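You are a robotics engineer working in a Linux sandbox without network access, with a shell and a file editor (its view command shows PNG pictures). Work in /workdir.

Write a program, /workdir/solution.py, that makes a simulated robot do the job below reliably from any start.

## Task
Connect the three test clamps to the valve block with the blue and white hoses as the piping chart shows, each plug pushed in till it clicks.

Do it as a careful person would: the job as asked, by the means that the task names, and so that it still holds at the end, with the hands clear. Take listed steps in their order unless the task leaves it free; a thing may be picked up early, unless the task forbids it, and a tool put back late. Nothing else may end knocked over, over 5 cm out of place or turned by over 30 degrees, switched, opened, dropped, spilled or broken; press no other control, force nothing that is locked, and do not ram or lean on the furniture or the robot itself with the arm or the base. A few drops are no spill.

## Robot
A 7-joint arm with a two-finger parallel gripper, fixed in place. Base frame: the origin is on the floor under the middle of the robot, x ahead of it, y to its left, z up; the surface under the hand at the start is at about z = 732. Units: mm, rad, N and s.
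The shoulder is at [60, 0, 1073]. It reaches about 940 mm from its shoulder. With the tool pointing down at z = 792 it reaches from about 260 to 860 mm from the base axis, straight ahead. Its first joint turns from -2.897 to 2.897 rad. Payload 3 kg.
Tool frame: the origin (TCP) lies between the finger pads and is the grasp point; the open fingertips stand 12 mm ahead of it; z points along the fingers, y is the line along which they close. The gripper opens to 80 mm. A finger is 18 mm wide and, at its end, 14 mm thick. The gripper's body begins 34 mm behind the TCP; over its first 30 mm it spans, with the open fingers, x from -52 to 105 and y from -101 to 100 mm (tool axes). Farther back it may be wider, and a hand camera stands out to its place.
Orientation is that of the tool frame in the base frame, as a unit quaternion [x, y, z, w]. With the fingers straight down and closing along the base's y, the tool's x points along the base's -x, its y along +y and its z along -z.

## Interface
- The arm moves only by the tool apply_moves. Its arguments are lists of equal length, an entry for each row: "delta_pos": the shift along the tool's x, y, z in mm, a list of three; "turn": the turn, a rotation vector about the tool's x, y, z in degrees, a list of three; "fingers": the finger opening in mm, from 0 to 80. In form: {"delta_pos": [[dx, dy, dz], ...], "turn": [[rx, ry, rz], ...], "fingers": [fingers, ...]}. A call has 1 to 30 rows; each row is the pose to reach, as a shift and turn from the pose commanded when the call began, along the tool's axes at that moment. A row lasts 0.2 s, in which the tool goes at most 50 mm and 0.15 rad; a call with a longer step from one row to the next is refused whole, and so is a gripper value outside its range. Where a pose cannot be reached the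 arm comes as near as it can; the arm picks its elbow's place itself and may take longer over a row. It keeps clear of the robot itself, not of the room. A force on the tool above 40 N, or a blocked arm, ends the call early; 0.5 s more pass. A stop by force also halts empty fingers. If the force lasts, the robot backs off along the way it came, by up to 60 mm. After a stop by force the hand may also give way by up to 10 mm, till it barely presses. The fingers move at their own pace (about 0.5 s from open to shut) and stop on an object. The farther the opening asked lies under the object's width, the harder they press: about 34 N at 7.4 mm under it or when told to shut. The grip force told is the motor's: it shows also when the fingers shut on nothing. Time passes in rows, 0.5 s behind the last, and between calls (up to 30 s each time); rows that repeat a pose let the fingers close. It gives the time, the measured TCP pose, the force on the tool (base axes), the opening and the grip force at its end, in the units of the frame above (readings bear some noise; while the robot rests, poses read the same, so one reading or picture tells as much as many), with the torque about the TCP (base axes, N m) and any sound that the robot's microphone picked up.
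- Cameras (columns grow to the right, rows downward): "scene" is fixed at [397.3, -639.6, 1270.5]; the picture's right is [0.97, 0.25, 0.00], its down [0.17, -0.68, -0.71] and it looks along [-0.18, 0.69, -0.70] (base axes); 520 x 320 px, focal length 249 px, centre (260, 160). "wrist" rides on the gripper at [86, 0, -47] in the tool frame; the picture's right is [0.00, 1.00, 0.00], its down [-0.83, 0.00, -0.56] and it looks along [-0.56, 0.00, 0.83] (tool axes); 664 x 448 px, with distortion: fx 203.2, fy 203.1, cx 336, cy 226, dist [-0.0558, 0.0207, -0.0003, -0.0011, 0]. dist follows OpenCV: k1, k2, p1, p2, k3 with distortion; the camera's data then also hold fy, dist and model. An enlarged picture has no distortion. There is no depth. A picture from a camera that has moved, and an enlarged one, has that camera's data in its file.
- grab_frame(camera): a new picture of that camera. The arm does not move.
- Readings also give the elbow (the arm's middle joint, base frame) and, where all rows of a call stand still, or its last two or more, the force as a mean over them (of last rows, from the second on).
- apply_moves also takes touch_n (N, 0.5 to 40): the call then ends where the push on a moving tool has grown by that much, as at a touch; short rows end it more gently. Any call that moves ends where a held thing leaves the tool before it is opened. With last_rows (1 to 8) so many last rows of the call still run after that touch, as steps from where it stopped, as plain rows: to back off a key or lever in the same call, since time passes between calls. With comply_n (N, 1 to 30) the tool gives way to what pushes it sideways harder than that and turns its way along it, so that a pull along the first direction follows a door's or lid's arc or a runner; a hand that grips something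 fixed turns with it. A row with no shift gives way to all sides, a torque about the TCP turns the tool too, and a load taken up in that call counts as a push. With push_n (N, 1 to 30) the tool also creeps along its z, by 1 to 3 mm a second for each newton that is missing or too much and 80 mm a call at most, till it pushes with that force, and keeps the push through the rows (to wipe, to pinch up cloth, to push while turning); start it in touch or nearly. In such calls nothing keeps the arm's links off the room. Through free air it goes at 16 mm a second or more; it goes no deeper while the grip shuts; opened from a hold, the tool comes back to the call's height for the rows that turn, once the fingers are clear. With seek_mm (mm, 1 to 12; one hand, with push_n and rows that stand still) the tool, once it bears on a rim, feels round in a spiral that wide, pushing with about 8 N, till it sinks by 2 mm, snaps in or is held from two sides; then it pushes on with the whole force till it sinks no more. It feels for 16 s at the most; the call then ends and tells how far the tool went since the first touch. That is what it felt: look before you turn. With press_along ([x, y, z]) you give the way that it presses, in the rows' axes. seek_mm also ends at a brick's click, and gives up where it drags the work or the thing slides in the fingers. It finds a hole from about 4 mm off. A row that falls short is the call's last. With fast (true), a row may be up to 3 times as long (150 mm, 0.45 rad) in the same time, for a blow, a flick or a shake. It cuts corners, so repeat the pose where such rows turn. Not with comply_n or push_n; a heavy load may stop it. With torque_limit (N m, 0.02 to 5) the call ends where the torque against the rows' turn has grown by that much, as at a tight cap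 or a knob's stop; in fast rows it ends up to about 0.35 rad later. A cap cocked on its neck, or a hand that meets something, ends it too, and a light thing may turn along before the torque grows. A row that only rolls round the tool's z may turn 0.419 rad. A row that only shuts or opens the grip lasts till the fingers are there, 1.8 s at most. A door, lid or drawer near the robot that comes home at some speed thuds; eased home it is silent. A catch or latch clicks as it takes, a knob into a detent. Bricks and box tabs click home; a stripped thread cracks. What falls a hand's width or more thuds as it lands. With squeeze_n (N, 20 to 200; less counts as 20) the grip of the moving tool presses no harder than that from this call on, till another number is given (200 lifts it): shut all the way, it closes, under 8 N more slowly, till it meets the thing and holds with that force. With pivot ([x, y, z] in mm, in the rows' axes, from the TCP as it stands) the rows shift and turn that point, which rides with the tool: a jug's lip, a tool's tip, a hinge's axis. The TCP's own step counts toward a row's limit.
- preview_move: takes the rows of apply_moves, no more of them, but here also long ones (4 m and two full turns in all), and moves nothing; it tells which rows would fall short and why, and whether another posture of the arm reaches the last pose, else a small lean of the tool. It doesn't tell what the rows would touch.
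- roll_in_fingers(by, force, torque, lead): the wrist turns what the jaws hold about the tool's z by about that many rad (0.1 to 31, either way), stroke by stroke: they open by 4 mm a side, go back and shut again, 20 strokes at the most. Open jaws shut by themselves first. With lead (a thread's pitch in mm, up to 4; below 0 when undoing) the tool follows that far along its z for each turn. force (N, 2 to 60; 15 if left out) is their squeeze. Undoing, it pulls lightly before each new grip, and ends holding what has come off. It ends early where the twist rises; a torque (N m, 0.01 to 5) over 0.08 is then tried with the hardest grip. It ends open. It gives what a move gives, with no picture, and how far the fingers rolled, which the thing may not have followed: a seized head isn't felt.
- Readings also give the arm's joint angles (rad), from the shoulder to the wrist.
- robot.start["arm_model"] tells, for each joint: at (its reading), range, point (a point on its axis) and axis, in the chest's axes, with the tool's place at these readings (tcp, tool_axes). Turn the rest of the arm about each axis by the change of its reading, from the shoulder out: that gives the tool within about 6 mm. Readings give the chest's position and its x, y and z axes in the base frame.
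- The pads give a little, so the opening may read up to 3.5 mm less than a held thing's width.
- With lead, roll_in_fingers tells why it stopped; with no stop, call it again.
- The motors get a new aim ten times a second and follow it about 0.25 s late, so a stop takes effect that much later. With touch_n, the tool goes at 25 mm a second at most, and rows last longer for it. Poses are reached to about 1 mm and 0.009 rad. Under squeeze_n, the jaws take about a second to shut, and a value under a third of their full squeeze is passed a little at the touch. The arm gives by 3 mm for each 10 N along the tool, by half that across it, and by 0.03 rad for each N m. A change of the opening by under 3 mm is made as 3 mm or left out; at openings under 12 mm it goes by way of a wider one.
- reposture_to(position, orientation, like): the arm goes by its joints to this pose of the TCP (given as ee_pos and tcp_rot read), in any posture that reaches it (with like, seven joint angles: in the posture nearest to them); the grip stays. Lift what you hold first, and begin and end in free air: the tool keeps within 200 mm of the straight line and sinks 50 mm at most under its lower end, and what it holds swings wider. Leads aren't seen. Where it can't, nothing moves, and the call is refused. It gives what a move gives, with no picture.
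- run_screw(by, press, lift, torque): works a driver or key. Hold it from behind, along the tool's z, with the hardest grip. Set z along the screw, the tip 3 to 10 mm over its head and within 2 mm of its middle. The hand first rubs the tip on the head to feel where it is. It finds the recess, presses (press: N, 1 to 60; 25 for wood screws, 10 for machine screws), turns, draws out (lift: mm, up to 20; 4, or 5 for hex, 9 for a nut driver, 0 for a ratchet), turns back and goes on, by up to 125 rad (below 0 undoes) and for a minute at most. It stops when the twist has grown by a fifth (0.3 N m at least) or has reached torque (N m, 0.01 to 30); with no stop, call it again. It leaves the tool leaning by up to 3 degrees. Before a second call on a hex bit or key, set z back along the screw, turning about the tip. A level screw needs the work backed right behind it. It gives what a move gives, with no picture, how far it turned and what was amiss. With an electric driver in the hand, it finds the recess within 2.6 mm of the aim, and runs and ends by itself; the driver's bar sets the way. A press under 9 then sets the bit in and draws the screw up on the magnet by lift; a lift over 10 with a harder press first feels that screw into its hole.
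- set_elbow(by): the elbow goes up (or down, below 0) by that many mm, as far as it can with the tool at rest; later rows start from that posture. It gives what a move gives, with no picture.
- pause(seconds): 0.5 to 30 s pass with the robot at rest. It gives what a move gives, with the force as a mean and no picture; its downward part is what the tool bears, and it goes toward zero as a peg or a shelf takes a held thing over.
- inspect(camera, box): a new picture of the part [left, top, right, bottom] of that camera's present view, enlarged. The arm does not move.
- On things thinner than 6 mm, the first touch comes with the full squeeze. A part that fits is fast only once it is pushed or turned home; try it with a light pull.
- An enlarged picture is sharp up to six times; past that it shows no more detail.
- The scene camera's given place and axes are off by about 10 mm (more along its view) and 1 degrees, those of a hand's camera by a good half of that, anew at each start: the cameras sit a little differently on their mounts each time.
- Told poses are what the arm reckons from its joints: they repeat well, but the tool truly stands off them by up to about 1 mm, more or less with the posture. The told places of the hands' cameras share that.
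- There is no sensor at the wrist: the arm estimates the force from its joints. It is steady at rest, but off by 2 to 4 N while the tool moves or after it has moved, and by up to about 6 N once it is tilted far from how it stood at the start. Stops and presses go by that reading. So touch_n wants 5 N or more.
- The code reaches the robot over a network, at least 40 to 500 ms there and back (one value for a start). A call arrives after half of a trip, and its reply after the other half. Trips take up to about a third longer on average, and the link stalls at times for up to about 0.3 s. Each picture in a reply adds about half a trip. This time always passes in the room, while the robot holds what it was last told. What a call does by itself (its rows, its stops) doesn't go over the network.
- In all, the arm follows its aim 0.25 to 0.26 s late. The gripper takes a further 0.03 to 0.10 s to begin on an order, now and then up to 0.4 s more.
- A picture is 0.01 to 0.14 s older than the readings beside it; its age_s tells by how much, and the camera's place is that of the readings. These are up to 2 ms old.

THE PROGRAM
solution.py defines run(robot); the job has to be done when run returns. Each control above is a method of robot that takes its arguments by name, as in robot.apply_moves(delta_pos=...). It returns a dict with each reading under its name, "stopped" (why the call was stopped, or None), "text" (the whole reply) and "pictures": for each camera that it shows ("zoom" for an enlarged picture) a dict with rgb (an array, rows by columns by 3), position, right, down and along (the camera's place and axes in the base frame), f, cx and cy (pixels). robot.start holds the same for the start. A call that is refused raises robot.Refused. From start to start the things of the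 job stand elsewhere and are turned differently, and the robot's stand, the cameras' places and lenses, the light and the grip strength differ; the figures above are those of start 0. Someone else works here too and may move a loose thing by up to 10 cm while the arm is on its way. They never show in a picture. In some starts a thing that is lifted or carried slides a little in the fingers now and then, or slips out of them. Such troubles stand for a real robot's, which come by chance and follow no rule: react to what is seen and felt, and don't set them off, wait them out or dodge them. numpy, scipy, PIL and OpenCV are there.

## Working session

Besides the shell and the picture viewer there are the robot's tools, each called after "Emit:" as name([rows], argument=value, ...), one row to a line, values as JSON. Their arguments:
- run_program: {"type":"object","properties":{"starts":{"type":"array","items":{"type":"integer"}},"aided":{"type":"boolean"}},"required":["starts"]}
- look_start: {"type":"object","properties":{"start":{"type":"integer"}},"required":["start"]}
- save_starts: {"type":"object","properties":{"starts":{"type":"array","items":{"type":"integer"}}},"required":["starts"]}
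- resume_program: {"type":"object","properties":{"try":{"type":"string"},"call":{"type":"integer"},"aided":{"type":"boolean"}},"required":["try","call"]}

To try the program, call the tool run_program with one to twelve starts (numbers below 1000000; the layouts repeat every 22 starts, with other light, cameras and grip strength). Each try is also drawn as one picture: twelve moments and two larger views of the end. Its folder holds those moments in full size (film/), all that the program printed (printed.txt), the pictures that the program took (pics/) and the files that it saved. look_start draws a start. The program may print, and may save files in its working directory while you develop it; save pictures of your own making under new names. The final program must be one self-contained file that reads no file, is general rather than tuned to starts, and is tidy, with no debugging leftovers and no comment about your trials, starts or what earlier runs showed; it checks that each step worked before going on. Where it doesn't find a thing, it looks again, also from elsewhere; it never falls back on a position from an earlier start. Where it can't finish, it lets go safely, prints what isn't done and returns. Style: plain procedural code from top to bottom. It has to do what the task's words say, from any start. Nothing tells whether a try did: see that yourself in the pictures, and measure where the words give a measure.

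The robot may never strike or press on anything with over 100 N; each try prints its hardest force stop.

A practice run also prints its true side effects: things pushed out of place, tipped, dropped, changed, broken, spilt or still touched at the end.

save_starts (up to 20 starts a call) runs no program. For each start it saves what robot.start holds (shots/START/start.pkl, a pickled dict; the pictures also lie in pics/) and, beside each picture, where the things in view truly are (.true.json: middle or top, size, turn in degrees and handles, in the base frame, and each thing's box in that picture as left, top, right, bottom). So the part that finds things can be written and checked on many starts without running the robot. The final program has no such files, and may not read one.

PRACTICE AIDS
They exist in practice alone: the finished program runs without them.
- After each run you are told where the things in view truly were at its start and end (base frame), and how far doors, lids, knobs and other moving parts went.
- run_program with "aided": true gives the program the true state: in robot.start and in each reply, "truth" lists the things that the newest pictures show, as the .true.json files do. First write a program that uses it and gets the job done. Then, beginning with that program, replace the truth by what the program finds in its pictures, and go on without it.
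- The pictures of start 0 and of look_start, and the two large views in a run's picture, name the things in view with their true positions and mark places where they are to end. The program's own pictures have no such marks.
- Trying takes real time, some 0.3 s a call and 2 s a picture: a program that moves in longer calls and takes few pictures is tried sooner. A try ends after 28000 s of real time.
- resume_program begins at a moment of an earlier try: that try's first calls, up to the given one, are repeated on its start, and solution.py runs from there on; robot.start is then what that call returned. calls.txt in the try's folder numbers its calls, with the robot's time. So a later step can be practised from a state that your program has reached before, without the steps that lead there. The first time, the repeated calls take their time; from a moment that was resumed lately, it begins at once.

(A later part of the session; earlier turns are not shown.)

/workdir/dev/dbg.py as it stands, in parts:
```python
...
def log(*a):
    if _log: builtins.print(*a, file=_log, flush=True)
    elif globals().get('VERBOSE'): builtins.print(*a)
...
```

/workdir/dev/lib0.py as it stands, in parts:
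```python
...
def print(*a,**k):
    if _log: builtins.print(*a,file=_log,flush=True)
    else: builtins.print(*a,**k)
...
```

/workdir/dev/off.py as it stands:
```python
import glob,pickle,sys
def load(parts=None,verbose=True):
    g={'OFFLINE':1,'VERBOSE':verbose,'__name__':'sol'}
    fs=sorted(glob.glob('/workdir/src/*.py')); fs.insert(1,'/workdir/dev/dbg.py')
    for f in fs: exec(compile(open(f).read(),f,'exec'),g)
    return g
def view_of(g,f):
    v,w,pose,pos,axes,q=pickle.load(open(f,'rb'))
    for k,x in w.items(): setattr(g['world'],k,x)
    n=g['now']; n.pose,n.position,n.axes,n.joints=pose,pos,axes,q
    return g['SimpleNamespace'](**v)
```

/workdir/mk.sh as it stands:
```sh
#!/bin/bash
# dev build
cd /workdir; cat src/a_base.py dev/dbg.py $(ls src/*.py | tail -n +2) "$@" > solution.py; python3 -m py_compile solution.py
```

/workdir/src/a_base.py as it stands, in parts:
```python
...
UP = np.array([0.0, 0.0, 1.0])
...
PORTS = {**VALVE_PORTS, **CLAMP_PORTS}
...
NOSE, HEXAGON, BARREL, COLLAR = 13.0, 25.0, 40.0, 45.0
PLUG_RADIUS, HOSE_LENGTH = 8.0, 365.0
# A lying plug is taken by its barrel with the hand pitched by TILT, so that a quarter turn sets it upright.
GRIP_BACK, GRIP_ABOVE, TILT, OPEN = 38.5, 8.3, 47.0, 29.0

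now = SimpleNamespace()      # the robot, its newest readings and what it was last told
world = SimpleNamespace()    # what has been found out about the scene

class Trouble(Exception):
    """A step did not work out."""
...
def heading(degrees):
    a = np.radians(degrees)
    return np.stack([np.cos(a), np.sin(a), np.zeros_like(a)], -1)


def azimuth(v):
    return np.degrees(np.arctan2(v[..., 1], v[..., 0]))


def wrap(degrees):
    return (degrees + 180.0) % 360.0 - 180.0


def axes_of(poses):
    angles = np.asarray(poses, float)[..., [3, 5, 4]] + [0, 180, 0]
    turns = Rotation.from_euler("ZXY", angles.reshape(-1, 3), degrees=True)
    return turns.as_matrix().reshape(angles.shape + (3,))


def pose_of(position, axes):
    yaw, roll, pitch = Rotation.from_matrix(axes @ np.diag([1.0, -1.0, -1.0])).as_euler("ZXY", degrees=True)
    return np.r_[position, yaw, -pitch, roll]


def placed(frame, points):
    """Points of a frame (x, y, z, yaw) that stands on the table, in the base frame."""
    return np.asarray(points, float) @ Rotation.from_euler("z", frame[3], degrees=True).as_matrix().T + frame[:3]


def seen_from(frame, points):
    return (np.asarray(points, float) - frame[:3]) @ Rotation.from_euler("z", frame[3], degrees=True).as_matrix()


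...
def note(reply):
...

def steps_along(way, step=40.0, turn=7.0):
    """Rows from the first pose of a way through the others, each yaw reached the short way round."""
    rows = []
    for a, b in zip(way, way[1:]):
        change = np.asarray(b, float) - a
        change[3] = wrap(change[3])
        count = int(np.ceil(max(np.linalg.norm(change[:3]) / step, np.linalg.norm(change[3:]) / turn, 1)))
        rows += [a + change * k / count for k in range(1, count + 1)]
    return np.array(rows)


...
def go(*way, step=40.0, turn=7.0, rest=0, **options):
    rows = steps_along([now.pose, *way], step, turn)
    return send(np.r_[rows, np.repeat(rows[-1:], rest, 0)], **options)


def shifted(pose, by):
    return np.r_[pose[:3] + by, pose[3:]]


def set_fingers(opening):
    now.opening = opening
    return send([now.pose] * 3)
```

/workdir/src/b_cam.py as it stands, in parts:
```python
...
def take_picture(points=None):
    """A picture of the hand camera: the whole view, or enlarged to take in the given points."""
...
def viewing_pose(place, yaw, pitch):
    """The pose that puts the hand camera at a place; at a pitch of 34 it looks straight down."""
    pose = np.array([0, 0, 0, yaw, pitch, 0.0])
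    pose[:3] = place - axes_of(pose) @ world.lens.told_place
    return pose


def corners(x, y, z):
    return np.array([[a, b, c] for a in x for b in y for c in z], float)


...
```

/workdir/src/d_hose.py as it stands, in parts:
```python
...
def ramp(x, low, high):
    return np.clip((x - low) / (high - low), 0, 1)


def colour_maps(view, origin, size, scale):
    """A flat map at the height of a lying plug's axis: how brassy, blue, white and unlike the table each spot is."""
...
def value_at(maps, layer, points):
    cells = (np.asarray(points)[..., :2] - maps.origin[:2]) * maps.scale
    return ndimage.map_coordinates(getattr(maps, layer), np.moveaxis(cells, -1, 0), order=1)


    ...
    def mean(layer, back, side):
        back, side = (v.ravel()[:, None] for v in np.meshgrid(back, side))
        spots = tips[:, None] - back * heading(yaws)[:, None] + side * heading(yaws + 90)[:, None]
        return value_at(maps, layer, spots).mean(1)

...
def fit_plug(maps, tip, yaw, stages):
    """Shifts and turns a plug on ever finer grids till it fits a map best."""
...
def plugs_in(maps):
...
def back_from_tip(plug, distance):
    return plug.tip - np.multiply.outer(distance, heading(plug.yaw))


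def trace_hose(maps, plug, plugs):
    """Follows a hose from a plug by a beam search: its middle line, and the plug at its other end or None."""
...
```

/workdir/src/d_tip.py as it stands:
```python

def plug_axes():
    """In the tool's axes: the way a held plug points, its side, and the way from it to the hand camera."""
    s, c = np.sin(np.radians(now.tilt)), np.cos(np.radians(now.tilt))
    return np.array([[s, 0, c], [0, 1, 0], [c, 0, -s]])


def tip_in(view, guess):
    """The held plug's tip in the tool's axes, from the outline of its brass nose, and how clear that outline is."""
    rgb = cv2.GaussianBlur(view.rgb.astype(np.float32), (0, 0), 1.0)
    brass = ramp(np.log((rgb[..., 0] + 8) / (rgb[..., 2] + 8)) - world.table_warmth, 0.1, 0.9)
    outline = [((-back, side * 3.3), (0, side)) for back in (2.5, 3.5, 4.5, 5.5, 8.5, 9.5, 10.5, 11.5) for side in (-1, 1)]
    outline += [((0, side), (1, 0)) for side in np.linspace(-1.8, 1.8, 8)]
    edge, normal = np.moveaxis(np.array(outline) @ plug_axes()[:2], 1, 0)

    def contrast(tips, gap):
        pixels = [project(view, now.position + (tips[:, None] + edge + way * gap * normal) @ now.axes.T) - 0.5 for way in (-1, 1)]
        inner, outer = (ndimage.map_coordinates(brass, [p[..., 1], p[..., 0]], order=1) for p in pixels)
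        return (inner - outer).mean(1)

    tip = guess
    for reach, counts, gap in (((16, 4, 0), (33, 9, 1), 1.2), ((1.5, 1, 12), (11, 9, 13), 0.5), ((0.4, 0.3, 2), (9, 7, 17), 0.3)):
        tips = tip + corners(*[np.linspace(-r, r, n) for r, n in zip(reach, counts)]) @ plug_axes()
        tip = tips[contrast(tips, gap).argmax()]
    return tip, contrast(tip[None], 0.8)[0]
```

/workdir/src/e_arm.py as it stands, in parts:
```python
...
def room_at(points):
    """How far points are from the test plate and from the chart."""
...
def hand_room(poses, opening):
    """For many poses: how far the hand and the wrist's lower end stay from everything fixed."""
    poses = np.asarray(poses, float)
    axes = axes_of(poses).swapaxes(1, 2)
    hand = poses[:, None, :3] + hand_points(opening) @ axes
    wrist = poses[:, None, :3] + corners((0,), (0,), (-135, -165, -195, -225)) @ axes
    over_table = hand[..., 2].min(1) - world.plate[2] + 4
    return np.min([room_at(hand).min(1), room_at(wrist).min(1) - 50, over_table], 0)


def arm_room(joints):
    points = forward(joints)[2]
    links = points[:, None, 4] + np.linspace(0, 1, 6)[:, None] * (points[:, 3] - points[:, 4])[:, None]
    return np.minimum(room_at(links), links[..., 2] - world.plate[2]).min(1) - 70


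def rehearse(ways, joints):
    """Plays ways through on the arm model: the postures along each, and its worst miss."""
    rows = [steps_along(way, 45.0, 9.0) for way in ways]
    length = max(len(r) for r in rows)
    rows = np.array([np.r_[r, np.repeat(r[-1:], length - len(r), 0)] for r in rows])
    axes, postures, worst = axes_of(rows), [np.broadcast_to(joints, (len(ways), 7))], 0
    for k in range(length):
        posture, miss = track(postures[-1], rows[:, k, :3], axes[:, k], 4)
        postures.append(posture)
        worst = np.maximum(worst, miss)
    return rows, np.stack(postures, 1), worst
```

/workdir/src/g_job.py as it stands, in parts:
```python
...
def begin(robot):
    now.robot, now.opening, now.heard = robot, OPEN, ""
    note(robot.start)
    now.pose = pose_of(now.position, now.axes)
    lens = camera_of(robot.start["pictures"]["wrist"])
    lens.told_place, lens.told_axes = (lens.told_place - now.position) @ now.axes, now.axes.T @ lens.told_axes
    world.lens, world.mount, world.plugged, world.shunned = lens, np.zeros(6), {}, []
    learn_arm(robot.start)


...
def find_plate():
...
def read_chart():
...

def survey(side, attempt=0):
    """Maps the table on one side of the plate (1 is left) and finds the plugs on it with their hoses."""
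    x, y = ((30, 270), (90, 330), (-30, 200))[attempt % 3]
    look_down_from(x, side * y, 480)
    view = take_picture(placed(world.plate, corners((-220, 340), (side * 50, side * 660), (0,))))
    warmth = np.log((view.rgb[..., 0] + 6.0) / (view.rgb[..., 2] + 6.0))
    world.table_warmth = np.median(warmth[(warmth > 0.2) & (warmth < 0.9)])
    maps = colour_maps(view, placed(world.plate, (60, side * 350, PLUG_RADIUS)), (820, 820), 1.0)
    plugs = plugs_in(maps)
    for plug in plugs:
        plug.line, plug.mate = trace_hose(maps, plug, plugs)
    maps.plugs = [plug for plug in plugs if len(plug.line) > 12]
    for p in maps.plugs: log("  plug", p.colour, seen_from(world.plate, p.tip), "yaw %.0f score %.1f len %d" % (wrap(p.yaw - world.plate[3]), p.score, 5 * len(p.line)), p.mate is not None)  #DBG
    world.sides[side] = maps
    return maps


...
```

View /workdir/v/a.png

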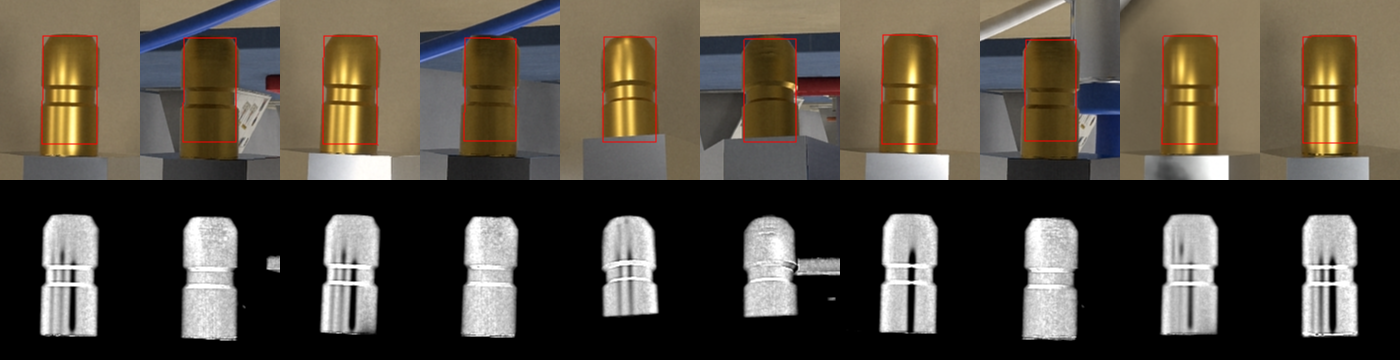

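```bash
cd /workdir; python3 - <<'E'
s=open('src/d_tip.py').read()
s=s.replace("side * 3.3)","side * 3.08)")
open('src/d_tip.py','w').write(s)
s=open('src/e_arm.py').read()
s=s.replace('''    """For many poses: how far the hand and the wrist's lower end stay from everything fixed."""''','''    """For many poses: how far the hand and the wrist's lower end stay from the test plate and the chart."""''')
s=s.replace('''    over_table = hand[..., 2].min(1) - world.plate[2] + 4
    return np.min([room_at(hand).min(1), room_at(wrist).min(1) - 50, over_table], 0)''','''    return np.minimum(room_at(hand).min(1), room_at(wrist).min(1) - 50)''')
s=s.replace("axes[:, k], 4)","axes[:, k], 3)")
open('src/e_arm.py','w').write(s)
E
cat > src/f_plan.py <<'E'


# ---------------------------------------------------------------- choosing ways

def swings(start, *places, end):
    """Ways from a pose by some places to another: turning round either side, with yaw and pitch early or late."""
    path = np.array([start[:3], *places, end[:3]])
    marks = np.cumsum(np.r_[0, np.linalg.norm(np.diff(path, axis=0), axis=1) + 1])
    shares = np.union1d(marks / marks[-1], np.linspace(0, 1, 7))
    track_of_tcp = [np.interp(shares, marks / marks[-1], column) for column in path.T]
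    short = wrap(end[3] - start[3])
    return [list(np.column_stack(track_of_tcp + [start[3] + np.interp(shares, turning, (0, swing)),
                                                 np.interp(shares, tilting, (start[4], end[4])), 0 * shares]))
            for swing in (short, short - np.copysign(360, short)) if abs(swing) < 330
            for turning in ((0, 1), (0, 1 / 2), (1 / 3, 1))
            for tilting in ((0, 1), (0, 1 / 3), (1 / 3, 2 / 3), (2 / 3, 1))]


def best_way(ways, opening, extra=0.0):
    """The way that the arm follows most easily and clear of everything, or None."""
    if not ways:
        return None
    rows, postures, miss = rehearse([[now.pose, *way] for way in ways], now.joints)
    margin = np.minimum(postures - world.arm.low, world.arm.high - postures).min(2)
    steps = np.abs(np.diff(postures, axis=1)).max(2)
    costs = extra + steps.sum(1) + 20 * ramp(steps.max(1), 0.4, 1.0) + 8 * ramp(margin[:, -1], 0.3, 0) + 4 * ramp(margin.min(1), 0.2, 0)
    for k in np.argsort(costs):
        if miss[k] > 0.015 or postures[k, :, 3].min() < min(0.7, now.joints[3]):
            continue
        room = hand_room(rows[k], opening)
        if room[2:].min() > min(2.0, room[0] - 1) and room[-1] > 2 and arm_room(postures[k]).min() > 0:
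            log("way", k, "of", len(ways), "cost %.1f" % costs[k], "step %.2f" % steps[k].max(), "margin %.2f" % margin[k].min(), "ends", postures[k, -1])  #DBG
            return ways[k]
    log("no way", "miss", miss.min(), [(round(hand_room(rows[k], opening).min()), round(arm_room(postures[k]).min()), postures[k, :, 3].min().round(2)) for k in np.flatnonzero(miss < 0.015)[:5]])  #DBG
    return None


def over(place, height):
    return np.r_[place[:2], world.plate[2] + height]


def ways_to(pose, height=280.0):
    """Ways that rise, swing over at a height above the table and sink to a pose."""
    start, end = (np.r_[p[:2], max(p[2], world.plate[2] + min(height, 150.0)), p[3:]] for p in (now.pose, pose))
    tops = [np.r_[p[:2], max(p[2], world.plate[2] + height)] for p in (start, end)]
    return [way + [pose] for way in swings(start, *tops, end=end)]


def look_down_from(x, y, height):
    """Brings the camera over a spot of the plate's frame, or as near to that as the arm reaches."""
    spot = placed(world.plate, (x, y, height))
    for back in (0.0, 50.0, 100.0, 150.0, 200.0):
        pose = viewing_pose(spot - back * heading(azimuth(spot)), world.plate[3] + 180, 22 - back / 8)
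        way = best_way(ways_to(pose), now.opening)
        if way and go(*way, rest=1):
            if abs(now.joints[2]) > 0.5:
                note(now.robot.set_elbow(by=200))
                log("elbow", now.reply["clock"], now.joints, now.position - now.pose[:3])  #DBG
            return
    raise Trouble("the arm cannot get to where it has to look")


def grip_pose(plug):
    return np.r_[back_from_tip(plug, GRIP_BACK) + GRIP_ABOVE * UP, plug.yaw, TILT, 0.0]


def plugging_pose(port, yaw, depth):
    """The pose in which the held plug stands upright with its tip at a depth in a port."""
    pose = np.array([0, 0, 0, yaw, TILT - 90.0, 0])
    pose[:3] = placed(world.plate, PORTS[port]) - depth * UP - axes_of(pose) @ now.tip
    return pose


def plugging_yaws(port, away_from=None):
    """Yaws from which the hand has room at a port, each with a cost."""
    sides = np.arange(170.0, 331.0, 5.0)
    room = hand_room([plugging_pose(port, world.plate[3] + side, NOSE + 1) for side in sides], OPEN)
    costs = 8 * ramp(room, 8, 2) + np.abs(sides - 255) / 20
    if away_from is not None:
        costs += 4 * ramp(np.abs(wrap(world.plate[3] + sides - away_from)), 80, 20)
    chosen = []
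    for k in np.argsort(costs):
        if room[k] > 2 and len(chosen) < 4 and all(abs(sides[k] - sides[other]) > 12 for other in chosen):
            chosen.append(k)
    log("yaws", port, np.array([(sides[k], room[k], costs[k]) for k in chosen]).round(1).tolist())  #DBG
    return [(world.plate[3] + sides[k], costs[k]) for k in chosen]
E
python3 - <<'E'
s=open('/workdir/src/g_job.py').read()
head=s[:s.index("def survey(")]
head=head.replace("world.lens, world.mount, world.plugged, world.shunned = lens, np.zeros(6), {}, []","world.lens, world.mount, world.plugged, world.shunned, world.maps = lens, np.zeros(6), set(), [], {}")
head=head.replace('now.robot, now.opening, now.heard = robot, OPEN, ""','now.robot, now.opening, now.heard, now.tip = robot, OPEN, "", None')
body='''def survey(side, attempt):
    """Maps the table on one side of the plate (1 is left) and finds the plugs on it with their hoses."""
    x, y = ((30, 270), (90, 330), (-30, 200))[attempt % 3]
    look_down_from(x, side * y, 480)
    view = take_picture(placed(world.plate, corners((-220, 340), (side * 50, side * 660), (0,))))
    warmth = np.log((view.rgb[..., 0] + 6.0) / (view.rgb[..., 2] + 6.0))
    world.table_warmth = np.median(warmth[(warmth > 0.2) & (warmth < 0.9)])
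    maps = world.maps[side] = colour_maps(view, placed(world.plate, (60, side * 350, PLUG_RADIUS)), (820, 820), 1.0)
    plugs = [plug for plug in plugs_in(maps) if room_at(back_from_tip(plug, HEXAGON) + 20 * UP) > 15]
    for plug in plugs:
        plug.line, plug.mate = trace_hose(maps, plug, plugs)
    maps.side, maps.plugs = side, [plug for plug in plugs if len(plug.line) > 12]
    for p in maps.plugs: log("  plug", p.colour, seen_from(world.plate, p.tip), "yaw %.0f score %.1f len %d" % (wrap(p.yaw - world.plate[3]), p.score, 5 * len(p.line)), p.mate is not None)  #DBG
    return maps


def side_of(place):
    return 1 if seen_from(world.plate, place)[1] > 0 else -1


# ---------------------------------------------------------------- taking a plug

def clutter(maps, pose):
    """How much of the ground under the open fingers is taken up by other things."""
    spots = corners(np.linspace(-6, 12, 5), np.outer((-1, 1), OPEN / 2 + np.array([0, 4, 9, 14])).ravel(), (0,))
    return value_at(maps, "thing", placed(pose[:4], spots)).mean()


def choose_plug(maps, plugs):
    """The plug that is easiest to take, with the way to just before it; or None."""
    rated = []
    for plug in plugs:
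        pose = grip_pose(plug)
        room = hand_room([pose, shifted(pose, 25 * UP)], OPEN).min()
        covered = (value_at(maps, plug.colour, plug.line) < 0.3).mean()
        failures = sum(np.linalg.norm(plug.tip - spot) < 20 for spot in world.shunned)
        log("  rate", seen_from(world.plate, plug.tip), "room %.1f clutter %.2f covered %.2f" % (room, clutter(maps, pose), covered), failures)  #DBG
        if room > 5 and failures < 2:
            rated.append((10 * (clutter(maps, pose) + covered) + failures + (plug.mate is None) + ramp(room, 15, 5) - plug.score, plug))
    for _, plug in sorted(rated, key=lambda pair: pair[0]):
        pose = grip_pose(plug)
        way = best_way([way + [pose] for way in ways_to(shifted(pose, 55 * UP - 20 * heading(plug.yaw)))], OPEN)
        if way:
            return plug, way[:-1]
    return None


def take_plug(plug, way):
    world.shunned.append(plug.tip)
    if not go(*way, rest=1):
        raise Trouble("the hand met something on its way to a plug")
    middle = back_from_tip(plug, 28.0)
    maps = colour_maps(take_picture(middle + corners((-50, 50), (-50, 50), (0,))), middle, (110, 110), 3.0)
    near = [p for p in plugs_in(maps) if np.linalg.norm(p.tip - plug.tip) < 12 and abs(wrap(p.yaw - plug.yaw)) < 20]
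    if not near or near[0].colour != plug.colour:
        raise Trouble("the plug is not where it was seen")
    log("close", near[0].tip - plug.tip, near[0].yaw - plug.yaw, near[0].score)  #DBG
    plug = fit_plug(maps, near[0].tip, near[0].yaw, ((0.6, 2.0), (0.2, 0.7)))
    pose = grip_pose(plug)
    go(shifted(pose, 20 * UP))
    go(pose, step=7.0, touch_n=12)
    if now.position[2] > pose[2] + 9:
        raise Trouble("the fingers met something beside the plug")
    set_fingers(0.0)
    if now.width < 12:
        raise Trouble("the fingers did not close on a plug")
    high = now.position[2] - pose[2]
    now.tip = np.array([GRIP_BACK, 0, -GRIP_ABOVE - high / 2]) @ PLUG_AXES
    log("took high %.1f width %.1f" % (high, now.width))  #DBG
    if not go(shifted(now.pose, 55 * UP), step=20.0):
        raise Trouble("the plug slipped out")
    if high > 4.5 or now.width > 18.5:
        raise Trouble("the plug was taken badly")
    check_held_plug()
    world.shunned.pop()


def check_held_plug():
    """Measures where the held plug's tip is, and makes sure that the plug sits well enough to be pushed home."""
    view = take_picture(now.position + (now.tip + corners((-22, 16), (-24, 24), (-22, 16))) @ now.axes.T)
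    tip, clearness = tip_in(view, now.tip)
    out, aside, nearer = PLUG_AXES @ tip
    log("held %.1f %.1f %.1f clear %.2f width %.1f" % (out, aside, nearer, clearness, now.width))  #DBG
    if clearness < 0.4 or not GRIP_BACK - 5 < out < GRIP_BACK + 6 or abs(nearer + GRIP_ABOVE) > 10:
        raise Trouble("the plug does not sit well in the fingers")
    now.tip = np.array([out, aside, PLUG_AXES[2] @ now.tip]) @ PLUG_AXES


def clear_spot(near, anchor):
    """A grip pose near a place, where a plug would lie on bare table with room for the hand, within its hose's reach."""
    maps = world.maps[side_of(near)]
    maps.busy = cv2.blur(np.maximum(maps.thing, ~maps.shown), (70, 70))
    spots = placed(world.plate, corners(np.arange(-110, 181, 15), maps.side * np.arange(260, 521, 15), (PLUG_RADIUS + GRIP_ABOVE,)))
    out = spots - placed(world.plate, (-250, 0, 0) if anchor is None else PORTS[anchor])
    poses = np.column_stack([spots, azimuth(out), np.tile((TILT, 0), (len(spots), 1))])
    costs = 4 * value_at(maps, "busy", spots) + np.linalg.norm(spots - near, axis=1) / 500 + 3 * ramp(hand_room(poses, OPEN), 25, 5)
    if anchor is not None:
        costs += 3 * ramp(np.abs(np.linalg.norm(out[:, :2], axis=1) - 245), 25, 60)
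    log("spot", seen_from(world.plate, spots[costs.argmin()]), costs.min())  #DBG
    return poses[costs.argmin()]


def move_aside(maps, plugs, anchor):
    """Pinches a plug that cannot be taken, or else its hose, from above and sets it down where there is room."""
    poses, costs, plug_yaws = [], [], []
    for plug in plugs:
        line = np.r_[back_from_tip(plug, np.array([27.0, 32.0, 37.0])), plug.line[:8 if anchor else None]]
        for k in [1, *range(6, len(line) - 4, 3)]:
            along = azimuth(line[k - 1] - line[k + 1])
            for skew in (0, -20, 20, -40, 40):
                for about in (0, 180):
                    poses.append(np.r_[over(line[k], 15.0 if k == 1 else 13.0), along + skew + about, 0, 0])
                    failures = sum(np.linalg.norm(line[k] - spot) < 12 for spot in world.shunned)
                    costs.append(6 * clutter(maps, poses[-1]) + (k > 1) + k / 20 + abs(skew) / 30 + 3 * failures)
                    plug_yaws.append(along)
    costs += 20 * ramp(hand_room(poses, OPEN + 10), 5, 2)
    for k in np.argsort(costs)[:10]:
        goal = clear_spot(placed(world.plate, (40, maps.side * 350, 0)), anchor)
        goal = np.r_[goal[:2], poses[k][2] + 3, poses[k][3] + wrap(goal[3] - plug_yaws[k]), 0, 0]
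        carry = [shifted(poses[k], 70 * UP), shifted(goal, 70 * UP), goal]
        way = best_way([way + [poses[k], *carry] for way in ways_to(shifted(poses[k], 25 * UP))], OPEN + 10)
        if way:
            break
    else:
        raise Trouble("a hose cannot be reached")
    log("aside", seen_from(world.plate, poses[k][:3]), poses[k][3] - world.plate[3], costs[k], "to", seen_from(world.plate, goal[:3]))  #DBG
    world.shunned.append(over(poses[k], PLUG_RADIUS))
    now.opening = OPEN + 10
    go(*way[:-4], rest=1)
    go(poses[k], step=7.0, touch_n=8)
    set_fingers(0.0)
    if now.width < 2 or not go(*carry, step=25.0, rest=1):
        raise Trouble("the hose could not be moved aside")
    set_fingers(OPEN)
    go(shifted(now.pose, 60 * UP))


def fitting_plugs(maps, colour, anchor):
    """The plugs of loose hoses of a colour, or the free plug of the hose that hangs from the anchor port."""
    plugs = [plug for plug in maps.plugs if plug.colour == colour]
    if anchor is None:
        return plugs
    port = placed(world.plate, PORTS[anchor])
    ends = [plug for plug in plugs if plug.mate is None and np.linalg.norm(plug.tip - port) < HOSE_LENGTH + COLLAR]
    return sorted(ends, key=lambda plug: np.linalg.norm(plug.line - port, axis=1).min())[:1]


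def fetch(colour, side, anchor):
    """Takes up a plug, looked for on the given side first; returns it as it lay."""
    for attempt in range(4):
        for source in (side, -side):
            maps = survey(source, attempt)
            plugs = fitting_plugs(maps, colour, anchor)
            choice = choose_plug(maps, plugs)
            if choice:
                take_plug(*choice)
                return choice[0]
            if plugs:
                move_aside(maps, plugs, anchor)
                break
    raise Trouble("no " + colour + " plug was found that can be taken")


def let_go(anchor):
    """Sets down a plug that is still in the fingers, and lifts the open hand clear."""
    note(now.robot.pause(seconds=0.5))
    if now.tip is not None and now.width > 3:
        pose = clear_spot(now.position, anchor)
        near = np.linalg.norm(pose[:3] - now.position) < 160 and now.pose[4] > 0
        way = best_way(ways_to(shifted(pose, 15 * UP), 70.0 if near else 230.0), now.width)
        if way and go(*way, step=25.0):
            go(shifted(pose, 2 * UP), step=7.0, touch_n=8)
    now.tip = None
    set_fingers(OPEN)
    go(shifted(now.pose, 50 * UP), step=20.0)


# ---------------------------------------------------------------- carrying and plugging in

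def trailing_heading(port, taken):
    """The way in which a hose is best trailed from a port, so that its free plug lies clear on the table."""
    side = side_of(placed(world.plate, PORTS[port]))
    angles = world.plate[3] + (np.arange(65.0, 116.0, 5.0) if side > 0 else np.arange(-105.0, -44.0, 5.0))
    others = [np.r_[p.line, [p.tip]] for p in world.maps[side].plugs if p is not taken and p is not taken.mate]
    others = np.vstack(others + [np.full((1, 3), 1e4)])
    start = over(placed(world.plate, PORTS[port]), PLUG_RADIUS)
    costs = []
    for angle in angles:
        plugs = [SimpleNamespace(tip=start + reach * heading(angle), yaw=angle + side * bend) for reach in (275, 305) for bend in (0, 30)]
        gaps = [np.linalg.norm(others - back_from_tip(plug, GRIP_BACK), axis=1).min() for plug in plugs]
        rooms = hand_room([grip_pose(plug) for plug in plugs], OPEN)
        near_edge = ramp(seen_from(world.plate, plugs[-1].tip)[0], -100, -180)
        costs.append(np.mean(ramp(np.array(gaps), 55, 15) + 1.5 * ramp(rooms, 25, 0)) + near_edge + abs(angle - angles.mean()) / 150)
    log("landing", angles[np.argmin(costs)] - world.plate[3], np.array(costs))  #DBG
    return angles[np.argmin(costs)]


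def carry_first(port, trail):
    """Lifts a hose by the held plug, lays its other end on the table and brings the plug over a port."""
    ways, costs = [], []
    for yaw, cost in plugging_yaws(port, trail):
        goal = plugging_pose(port, yaw, -25.0)
        laying = [np.r_[over(goal[:3] + out * heading(trail), height), goal[3:]]
                  for out, height in ((280, 430), (280, 330), (130, 230), (0, 190))]
        places = [over(now.pose, 430.0)]
        if side_of(now.position) != side_of(laying[0][:3]):
            places.append(placed(world.plate, (-50, 0, 590)))
        found = [way + laying[1:] + [goal] for way in swings(now.pose, *places, end=laying[0])]
        ways, costs = ways + found, costs + [cost] * len(found)
    way = best_way(ways, now.width, np.array(costs))
    if not way:
        raise Trouble("there is no way to port " + port)
    if not (go(*way[:-4], step=35.0, rest=2) and go(*way[-4:], step=25.0)):
        raise Trouble("the plug was held up or lost on its way")


def carry_second(port, anchor):
    """Brings the held plug over a port while its hose hangs from the anchor port."""
    ways, costs = [], []
    start = placed(world.plate, PORTS[anchor])
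    high = over(start + 170 * heading(azimuth(now.position - start)), 250.0)
    for yaw, cost in plugging_yaws(port):
        goal = plugging_pose(port, yaw, -25.0)
        found = [way + [goal] for way in swings(now.pose, high, end=np.r_[over(goal, 240.0), goal[3:]])]
        ways, costs = ways + found, costs + [cost] * len(found)
    way = best_way(ways, now.width, np.array(costs))
    if not way:
        raise Trouble("there is no way to port " + port)
    if not go(*way, step=30.0):
        raise Trouble("the plug was held up or lost on its way")


def depth_in(port):
    return (placed(world.plate, PORTS[port]) - now.position - now.axes @ now.tip)[2]


def feel_for_hole(reach):
    reply = note(now.robot.apply_moves(delta_pos=[[0, 0, 0]] * 2, turn=[[0, 0, 0]] * 2, fingers=[0.0] * 2,
                                       push_n=12, press_along=(-UP @ now.axes).tolist(), seek_mm=reach))
    log("seek", reply["clock"], now.position - now.pose[:3], now.force, reply["text"].replace("\\n", " | ").split("z of")[-1][:330])  #DBG
    now.pose = pose_of(now.position, now.axes)


def push_home(port, yaw):
    """Pushes ever harder, easing the plug from side to side, till it clicks; tells whether it did."""
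    for push in (9.0, 10.5, 12.0):
        centre = np.r_[now.position[:2], plugging_pose(port, yaw, 8.0 + push)[2:]]
        go(centre, *[shifted(centre, 2.0 * heading(a)) for a in np.arange(0.0, 360.0, 60.0)], centre, step=4.0)
        log("depth %.1f" % depth_in(port), now.heard)  #DBG
        if "snap" in now.heard or "click" in now.heard:
            return True
    return False


def plug_in(port):
    yaw = now.pose[3]
    for reach in (4.0, 6.0, 8.0):
        check_held_plug()
        now.heard = ""
        go(plugging_pose(port, yaw, -4.0), step=10.0, rest=1)
        go(plugging_pose(port, yaw, 7.0), step=4.0, touch_n=7)
        log("depth %.1f" % depth_in(port))  #DBG
        if -5.0 < depth_in(port) < 4.0:
            feel_for_hole(reach)
            log("depth %.1f" % depth_in(port), "moved", (now.position - plugging_pose(port, yaw, 7.0)[:3]) @ np.c_[heading(yaw), heading(yaw + 90)])  #DBG
        if depth_in(port) > 3.5 and push_home(port, yaw):
            break
        go(shifted(np.r_[now.position, now.pose[3:]], 15 * UP), plugging_pose(port, yaw, -25.0), step=6.0)
    else:
        raise Trouble("the plug did not click into port " + port)
    world.plugged.add(port)
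    now.tip = None
    now.pose = np.r_[now.position, now.pose[3:]]
    now.opening = OPEN
    go(now.pose, rest=3)
    go(shifted(now.pose, 14 * heading(yaw) + 14 * UP), step=10.0, rest=1)  #DBG
    take_picture(placed(world.plate, PORTS[port] + corners((-30, 30), (-30, 30), (-15, 45))))  #DBG
    go(shifted(now.pose, 20 * heading(yaw) + 35 * UP), step=20.0)


def connect(first, second, colour):
    """Plugs a hose into two ports; tells whether that worked."""
    side = side_of(placed(world.plate, PORTS[first]))
    for _ in range(8):
        try:
            if first not in world.plugged:
                plug = fetch(colour, side, None)
                carry_first(first, trailing_heading(first, plug))
                plug_in(first)
            fetch(colour, side, first)
            carry_second(second, first)
            plug_in(second)
            return True
        except Trouble as trouble:
            print(first, "to", second + ":", trouble)
            log("TROUBLE", trouble)  #DBG
            let_go(first if first in world.plugged else None)
    return False


def run(robot):
    begin(robot)
    find_plate()
    for valve, clamp, colour in read_chart():
        first, second = sorted((valve, clamp), key=lambda port: -abs(PORTS[port][1]))
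        log("=====", first, second, colour)  #DBG
        if not connect(first, second, colour):
            print("not done")
            break
    look_down_from(0, 0, 430)  #DBG
    take_picture(placed(world.plate, corners((-200, 200), (-250, 250), (60,))))  #DBG
'''
open('/workdir/src/g_job.py','w').write(head+body)
s=open('/workdir/src/d_tip.py').read()
s=s[:s.index("def plug_axes")]+s[s.index("def tip_in"):]
s=s.replace("plug_axes()","PLUG_AXES")
open('/workdir/src/d_tip.py','w').write(s)
s=open('/workdir/src/a_base.py').read()
s=s.replace("38.5, 8.3, 47.0, 29.0\n","""38.5, 8.3, 47.0, 29.0
# In the tool's axes: the way a held plug points, its side, and the way from it to the hand camera.
PLUG_AXES = Rotation.from_euler("y", TILT - 90, degrees=True).as_matrix().T * [[1], [1], [-1]]
""")
s=s.replace("    rows = steps_along([now.pose, *way], step, turn)\n","    rows = steps_along([now.pose, *way], step, turn)\n")
s=s.replace("turn=7.0","turn=8.0")
open('/workdir/src/a_base.py','w').write(s)
E
./mk.sh; python3 -c "
import sys; sys.path.insert(0,'dev')
from off import *
g=load(); print(g['PLUG_AXES'])"
```

```text
[[ 0.73  0.    0.68]
 [-0.    1.    0.  ]
 [ 0.68  0.   -0.73]]
```

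Emit:
run_program(starts=[0,1,8,3])

```text
start 0: the program crashed; ended at 838 s after 380 calls; force stops 0; side effects: none; picture: runs/018_start0/film.png
truly, at the start (base frame, mm): blue test hose middle [443.0, 248.0, 724.0]; blue hose plug middle [557.0, 248.0, 728.0], turned 170.0 degrees; blue hose plug middle [549.0, 207.0, 728.0], turned 170.0 degrees; blue test hose middle [443.0, 411.0, 725.0]; blue hose plug middle [542.0, 467.0, 728.0], turned -162.0 degrees; blue hose plug middle [554.0, 429.0, 729.0], turned -62.0 degrees; blue test hose middle [706.0, -250.0, 729.0]; blue hose plug middle [807.0, -201.0, 728.0], turned 162.0 degrees; blue hose plug middle [793.0, -241.0, 728.0], turned 156.0 degrees; white test hose middle [575.0, 394.0, 724.0]; white hose plug middle [677.0, 344.0, 728.0], turned 144.0 degrees; white hose plug middle [652.0, 310.0, 728.0], turned 144.0 degrees; white test hose middle [579.0, -260.0, 724.0]; white hose plug middle [688.0, -227.0, 728.0], turned -172.0 degrees; white hose plug middle [692.0, -268.0, 728.0], turned -176.0 degrees; white test hose middle [641.0, -385.0, 724.0]
truly, at the end (base frame, mm): blue test hose middle [579.0, 104.0, 873.0]; blue hose plug middle [488.0, 142.0, 794.0], turned -111.0 degrees; blue hose plug middle [622.0, 24.0, 783.0], turned -114.0 degrees; blue test hose middle [539.0, 117.0, 831.0]; blue hose plug middle [622.0, 124.0, 783.0], turned -99.0 degrees; blue hose plug middle [488.0, 24.0, 794.0], turned -165.0 degrees; blue test hose middle [527.0, 162.0, 819.0]; blue hose plug middle [498.0, 173.0, 740.0], turned -92.0 degrees; blue hose plug middle [456.0, 172.0, 743.0], turned -97.0 degrees; white test hose middle [535.0, 55.0, 863.0]; white hose plug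 middle [622.0, 76.0, 783.0], turned -109.0 degrees; white hose plug middle [488.0, -24.0, 794.0], turned -111.0 degrees; white test hose middle [525.0, 173.0, 800.0]; white hose plug middle [556.0, 73.0, 740.0], turned -1.0 degrees; white hose plug middle [488.0, 94.0, 794.0], turned -104.0 degrees; white test hose middle [641.0, -386.0, 724.0]
1A to Y OUT: the plug did not click into port Y OUT
X IN to 2B: a hose cannot be reached
X IN to 2B: no white plug was found that can be taken
X IN to 2B: no white plug was found that can be taken
X IN to 2B: no white plug was found that can be taken
X IN to 2B: no white plug was found that can be taken
X IN to 2B: no white plug was found that can be taken
X IN to 2B: a hose cannot be reached
X IN to 2B: the arm cannot get to where it has to look
not done
Traceback (most recent call last):
  File "solution.py", line 1019, in run
    look_down_from(0, 0, 430)  #DBG
    ~~~~~~~~~~~~~~^^^^^^^^^^^
  File "solution.py", line 635, in look_down_from
    raise Trouble("the arm cannot get to where it has to look")
<run_path>.Trouble: the arm cannot get to where it has to look

start 1: the program crashed; ended at 266 s after 128 calls; force stops 2, the hardest at 47 N; side effects: blue line a on the floor; blue line b on the floor; picture: runs/018_start1/film.png
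truly, at the start (base frame, mm): blue test hose middle [533.0, 273.0, 724.0]; blue hose plug middle [629.0, 323.0, 728.0], turned -152.0 degrees; blue hose plug middle [649.0, 286.0, 728.0], turned -153.0 degrees; blue test hose middle [666.0, 507.0, 724.0]; blue hose plug middle [779.0, 498.0, 728.0], turned 165.0 degrees; blue hose plug middle [768.0, 458.0, 728.0], turned 165.0 degrees; blue test hose middle [686.0, -237.0, 724.0]; blue hose plug middle [797.0, -261.0, 728.0], turned 157.0 degrees; blue hose plug middle [780.0, -300.0, 728.0], turned 157.0 degrees; white test hose middle [692.0, 374.0, 724.0]; white hose plug middle [805.0, 364.0, 728.0], turned 164.0 degrees; white hose plug middle [793.0, 323.0, 728.0], turned 164.0 degrees; white test hose middle [600.0, -161.0, 724.0]; white hose plug middle [717.0, -153.0, 728.0], turned 158.0 degrees; white hose plug middle [701.0, -192.0, 728.0], turned 156.0 degrees; white test hose middle [618.0, -323.0, 724.0]
truly, at the end (base frame, mm): blue test hose middle [666.0, 507.0, 724.0]; blue hose plug middle [779.0, 498.0, 728.0], turned 165.0 degrees; blue hose plug middle [768.0, 458.0, 728.0], turned 165.0 degrees; blue test hose middle [686.0, -237.0, 724.0]; blue hose plug middle [797.0, -261.0, 728.0], turned 157.0 degrees; blue hose plug middle [780.0, -300.0, 728.0], turned 157.0 degrees; white test hose middle [612.0, 76.0, 889.0]; white hose plug middle [538.0, 26.0, 794.0], turned -109.0 degrees; white hose plug middle [672.0, 126.0, 784.0], turned -110.0 degrees; white test hose middle [600.0, -161.0, 724.0]; white hose plug middle [717.0, -153.0, 728.0], turned 158.0 degrees; white hose plug middle [701.0, -192.0, 728.0], turned 156.0 degrees; white test hose middle [618.0, -323.0, 724.0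]; white hose plug middle [728.0, -354.0, 728.0], turned 153.0 degrees; white hose plug middle [709.0, -392.0, 728.0], turned 153.0 degrees
X OUT to 2A: a hose cannot be reached
X OUT to 2A: the arm cannot get to where it has to look
X OUT to 2A: the arm cannot get to where it has to look
X OUT to 2A: the arm cannot get to where it has to look
X OUT to 2A: the arm cannot get to where it has to look
X OUT to 2A: the arm cannot get to where it has to look
X OUT to 2A: the arm cannot get to where it has to look
X OUT to 2A: the arm cannot get to where it has to look
not done
Traceback (most recent call last):
  File "solution.py", line 1019, in run
    look_down_from(0, 0, 430)  #DBG
    ~~~~~~~~~~~~~~^^^^^^^^^^^
  File "solution.py", line 635, in look_down_from
    raise Trouble("the arm cannot get to where it has to look")
<run_path>.Trouble: the arm cannot get to where it has to look

start 8: the program ran to its end; ended at 682 s after 266 calls; force stops 1, the hardest at 40 N; side effects: none; picture: runs/018_start8/film.png
truly, at the start (base frame, mm): blue test hose middle [584.0, 231.0, 724.0]; blue hose plug middle [696.0, 247.0, 728.0], turned 177.0 degrees; blue hose plug middle [694.0, 205.0, 728.0], turned 177.0 degrees; blue test hose middle [626.0, 410.0, 724.0]; blue hose plug middle [734.0, 442.0, 728.0], turned -174.0 degrees; blue hose plug middle [739.0, 401.0, 728.0], turned -174.0 degrees; blue test hose middle [611.0, -312.0, 726.0]; blue hose plug middle [720.0, -288.0, 728.0], turned 2.0 degrees; blue hose plug middle [725.0, -329.0, 728.0], turned -179.0 degrees; white test hose middle [564.0, 318.0, 724.0]; white hose plug middle [676.0, 345.0, 728.0], turned -175.0 degrees; white hose plug middle [674.0, 308.0, 728.0], turned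 -177.0 degrees; white test hose middle [622.0, -259.0, 726.0]; white hose plug middle [721.0, -202.0, 728.0], turned -161.0 degrees; white hose plug middle [734.0, -242.0, 728.0], turned -157.0 degrees; white test hose middle [713.0, -456.0, 724.0]
truly, at the end (base frame, mm): blue test hose middle [643.0, 120.0, 843.0]; blue hose plug middle [538.0, 142.0, 794.0], turned -112.0 degrees; blue hose plug middle [672.0, 24.0, 783.0], turned -117.0 degrees; blue test hose middle [577.0, 122.0, 820.0]; blue hose plug middle [672.0, 124.0, 783.0], turned -114.0 degrees; blue hose plug middle [538.0, 24.0, 795.0], turned -111.0 degrees; blue test hose middle [611.0, -312.0, 726.0]; blue hose plug middle [720.0, -288.0, 728.0], turned 2.0 degrees; blue hose plug middle [725.0, -329.0, 728.0], turned -179.0 degrees; white test hose middle [626.0, 1.0, 864.0]; white hose plug middle [538.0, -24.0, 794.0], turned -96.0 degrees; white hose plug middle [672.0, 76.0, 784.0], turned -107.0 degrees; white test hose middle [622.0, -259.0, 726.0]; white hose plug middle [721.0, -202.0, 728.0], turned -161.0 degrees; white hose plug middle [734.0, -242.0, 728.0], turned -157.0 degrees; white test hose middle [654.0, 75.0, 836.0]
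1B to Y IN: the plug is not where it was seen
X IN to 2B: the plug does not sit well in the fingers
X IN to 2B: the plug does not sit well in the fingers
X IN to 2B: a hose cannot be reached
X IN to 2B: a hose cannot be reached
X IN to 2B: a hose cannot be reached
X IN to 2B: a hose cannot be reached
X IN to 2B: a hose cannot be reached
X IN to 2B: a hose cannot be reached
not done

start 3: the program ran to its end; ended at 954 s after 419 calls; force stops 1, the hardest at 40 N; side effects: none; picture: runs/018_start3/film.png
truly, at the start (base frame, mm): blue test hose middle [317.0, 574.0, 724.0]; blue hose plug middle [376.0, 669.0, 728.0], turned -138.0 degrees; blue hose plug middle [409.0, 643.0, 728.0], turned -131.0 degrees; blue test hose middle [60.0, 648.0, 724.0]; blue hose plug middle [143.0, 726.0, 728.0], turned -148.0 degrees; blue hose plug middle [165.0, 690.0, 728.0], turned -148.0 degrees; blue test hose middle [653.0, 98.0, 724.0]; blue hose plug middle [712.0, 195.0, 728.0], turned -132.0 degrees; blue hose plug middle [743.0, 167.0, 728.0], turned -132.0 degrees; white test hose middle [274.0, 519.0, 728.0]; white hose plug middle [348.0, 608.0, 728.0], turned -32.0 degrees; white hose plug middle [371.0, 574.0, 728.0], turned 40.0 degrees; white test hose middle [558.0, 168.0, 724.0]; white hose plug middle [632.0, 253.0, 728.0], turned -142.0 degrees; white hose plug middle [658.0, 220.0, 728.0], turned -142.0 degrees; white test hose middle [743.0, -32.0, 724.0]
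truly, at the end (base frame, mm): blue test hose middle [371.0, 464.0, 858.0]; blue hose plug middle [280.0, 410.0, 794.0], turned -63.0 degrees; blue hose plug middle [458.0, 422.0, 783.0], turned -70.0 degrees; blue test hose middle [355.0, 430.0, 872.0]; blue hose plug middle [388.0, 492.0, 784.0], turned -63.0 degrees; blue hose plug middle [364.0, 326.0, 794.0], turned -71.0 degrees; blue test hose middle [478.0, 325.0, 889.0]; blue hose plug middle [529.0, 351.0, 783.0], turned -60.0 degrees; blue hose plug middle [447.0, 243.0, 794.0], turned -111.0 degrees; white test hose middle [364.0, 393.0, 846.0]; white hose plug middle [422.0, 458.0, 783.0], turned -64.0 degrees; white hose plug middle [397.0, 293.0, 794.0], turned -91.0 degrees; white test hose middle [497.0, 310.0, 858.0]; white hose plug middle [563.0, 317.0, 783.0], turned -59.0 degrees; white hose plug middle [481.0, 210.0, 795.0], turned -107.0 degrees; white test hose middle [388.0, 416.0, 877.0]
X IN to 2B: the plug does not sit well in the fingers
Z OUT to 3A: the fingers met something beside the plug
Z OUT to 3A: the plug does not sit well in the fingers
Z IN to 3B: the plug was taken badly
Z IN to 3B: the fingers met something beside the plug
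Z IN to 3B: the fingers met something beside the plug
```

```bash
cd /workdir; cat > dev/lg.py <<'E'
import sys,re
f=sys.argv[1]; a=int(sys.argv[2]) if len(sys.argv)>2 else 0; b=int(sys.argv[3]) if len(sys.argv)>3 else 9999; full=len(sys.argv)>4
n=0; t=''; out=[]
for l in open(f'runs/{f}/log.txt'):
    l=l.rstrip()
    if l.startswith('picture'): n=int(l.split()[1])
    if l.startswith('send'): t=l.split()[3]
    if not a<=n<=b: continue
    l=re.sub(r'np.float64\(([^)]*)\)',r'\1',l); l=re.sub(r'\s+',' ',l); l=re.sub(r'(\d\.\d\d)\d+',r'\1',l)
    if l.startswith('picture'): l=f'#{n} t={t}'
    if full: out.append(l[:260]); continue
    if l.startswith(('way',' rate',' plug','yaws','adjust','chart','seek','elbow','landing')): continue
    if l.startswith('send') and ('stopped' not in l or 'as much as' in l): continue
    out.append(l[:260])
print('\n'.join(out) if full else re.sub(r'\n(?!#|=|TROUBLE|send)',' | ','\n'.join(out)))
E
python3 dev/lg.py 018_start1 7 99 | tail -32 | cut -c1-420
```

```text
#8 t=38.8 | close [0.52 0.6 0. ] 0.0 3.27 | took high 1.0 width 14.4
#9 t=44.5 | held 38.1 0.7 -7.6 clear 0.80 width 14.4
#10 t=60.2 | held 38.8 0.5 -12.8 clear 0.79 width 14.3 | depth 0.4 | depth 9.4 moved [ 3.17 -0.16] | depth 10.4 | depth 10.8 | depth 14.9 snap
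#11 t=78.3 | no way miss 0.13 []
#12 t=85.0
#13 t=92.8 | close [-2.15 1.16 0. ] 1.0 2.50 | took high 2.5 width 15.4
#14 t=99.6 | held 35.9 -0.2 0.4 clear 0.80 width 15.3
#15 t=106.9 | held 37.0 -1.3 -5.6 clear 0.78 width 15.3 | depth 0.2 | depth 4.2 moved [-3.7 -1.62] | depth 9.6 | depth 14.8 snap
#16 t=127.8
===== 1B Y IN white | no way miss 0.12 []
#17 t=135.7
#18 t=145.5 | close [0.22 1.12 0. ] 3.0 3.31 | took high -2.2 width 14.7
#19 t=151.5 | held 38.2 0.8 -4.5 clear 0.81 width 14.7
#20 t=163.7 | held 39.6 -0.2 -9.2 clear 0.80 width 14.6 | depth 0.5 | depth 9.2 moved [ 1.66 -0.18] | depth 13.3 snap
#21 t=176.9 | no way miss 0.12 []
send 25 t 181.2 to [ 660.33 296.71 1132.35 179.93 15.75 0. ] err [ -14.83 -192.41 -252.25] F [-2.3 5.2 -6.4] w 28.6 q [-0.65 0.5 0.78 2.21 0.25 0.36 -1.38] stopped in row 5: the force on the tool passed its limit at 47 N (the readings are from after the stop);
send 17 t 182.7 to [ 622.65 274.23 1140.36 -180.07 9.5 0. ] err [ 19.45 -161.83 -233.06] F [-0.5 1.9 0.6] w 28.6 q [-0.56 0.38 0.72 2.24 0.28 0.36 -1.19] stopped in row 4: the force on the tool passed its limit at 45 N (the readings are from after the stop); t
#22 t=186.8
#23 t=194.2 | close [1. 1.01 0. ] -3.0 3.26 | took high -2.1 width 14.5
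#24 t=199.9 | held 40.6 1.4 -2.8 clear 0.78 width 14.5
#25 t=210.2 | held 41.6 0.1 -11.3 clear 0.79 width 14.5 | depth 0.4 | depth 9.5 moved [1.62 0.07] | depth 14.5 snap
#26 t=223.8
===== X OUT 2A blue | no way miss 0.13 []
#27 t=231.5 | no way miss 0.09 [] | no way miss 0.00 [(138, 90, 0.66)] | spot [ 40. 350. 16.3] 0.03 | no way miss 0.29 [] | spot [ 40. 350. 16.3] 0.03 | no way miss 0.27 [] | spot [ 40. 350. 16.3] 0.03 | no way miss 0.16 [] | spot [ 40. 350. 16.3] 0.03 | no way miss 0.17 [] | spot [ 40. 350. 16.3] 0.03 | no way miss 0.32 [] | spot [ 40. 350. 16.3] 0.03 | no way miss 0.16 [] | spot [ 40. 350. 16.3] 0.03 | no way miss 
TROUBLE a hose cannot be reached | no way miss 0.12 [] | no way miss 0.00 [(261, 365, 0.63), (261, 365, 0.63), (261, 365, 0.63), (261, 365, 0.63), (261, 365, 0.63)] | no way miss 0.00 [(286, 388, 0.63), (286, 388, 0.63), (286, 388, 0.63), (286, 388, 0.63), (286, 388, 0.63)] | no way miss 0.00 [(286, 388, 0.63), (286, 388, 0.63), (286, 388, 0.63), (286, 388, 0.63), (286, 388, 0.63)] | no way miss 0.00 [(286, 388, 0.63
TROUBLE the arm cannot get to where it has to look | no way miss 0.13 [] | no way miss 0.11 [] | no way miss 0.11 [] | no way miss 0.11 [] | no way miss 2.00 []
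TROUBLE the arm cannot get to where it has to look | no way miss 0.21 [] | no way miss 0.40 [] | no way miss 1.79 [] | no way miss 1.91 [] | no way miss 2.00 []
TROUBLE the arm cannot get to where it has to look | no way miss 0.31 [] | no way miss 0.40 [] | no way miss 0.31 [] | no way miss 0.31 [] | no way miss 2.01 []
TROUBLE the arm cannot get to where it has to look | no way miss 0.34 [] | no way miss 0.34 [] | no way miss 0.34 [] | no way miss 0.34 [] | no way miss 0.34 []
TROUBLE the arm cannot get to where it has to look | no way miss 0.60 [] | no way miss 0.60 [] | no way miss 0.60 [] | no way miss 0.60 [] | no way miss 0.60 []
TROUBLE the arm cannot get to where it has to look | no way miss 0.62 [] | no way miss 0.62 [] | no way miss 1.79 [] | no way miss 0.62 [] | no way miss 0.62 []
TROUBLE the arm cannot get to where it has to look | no way miss 1.56 [] | no way miss 0.91 [] | no way miss 0.91 [] | no way miss 0.91 [] | no way miss 0.91 []
```

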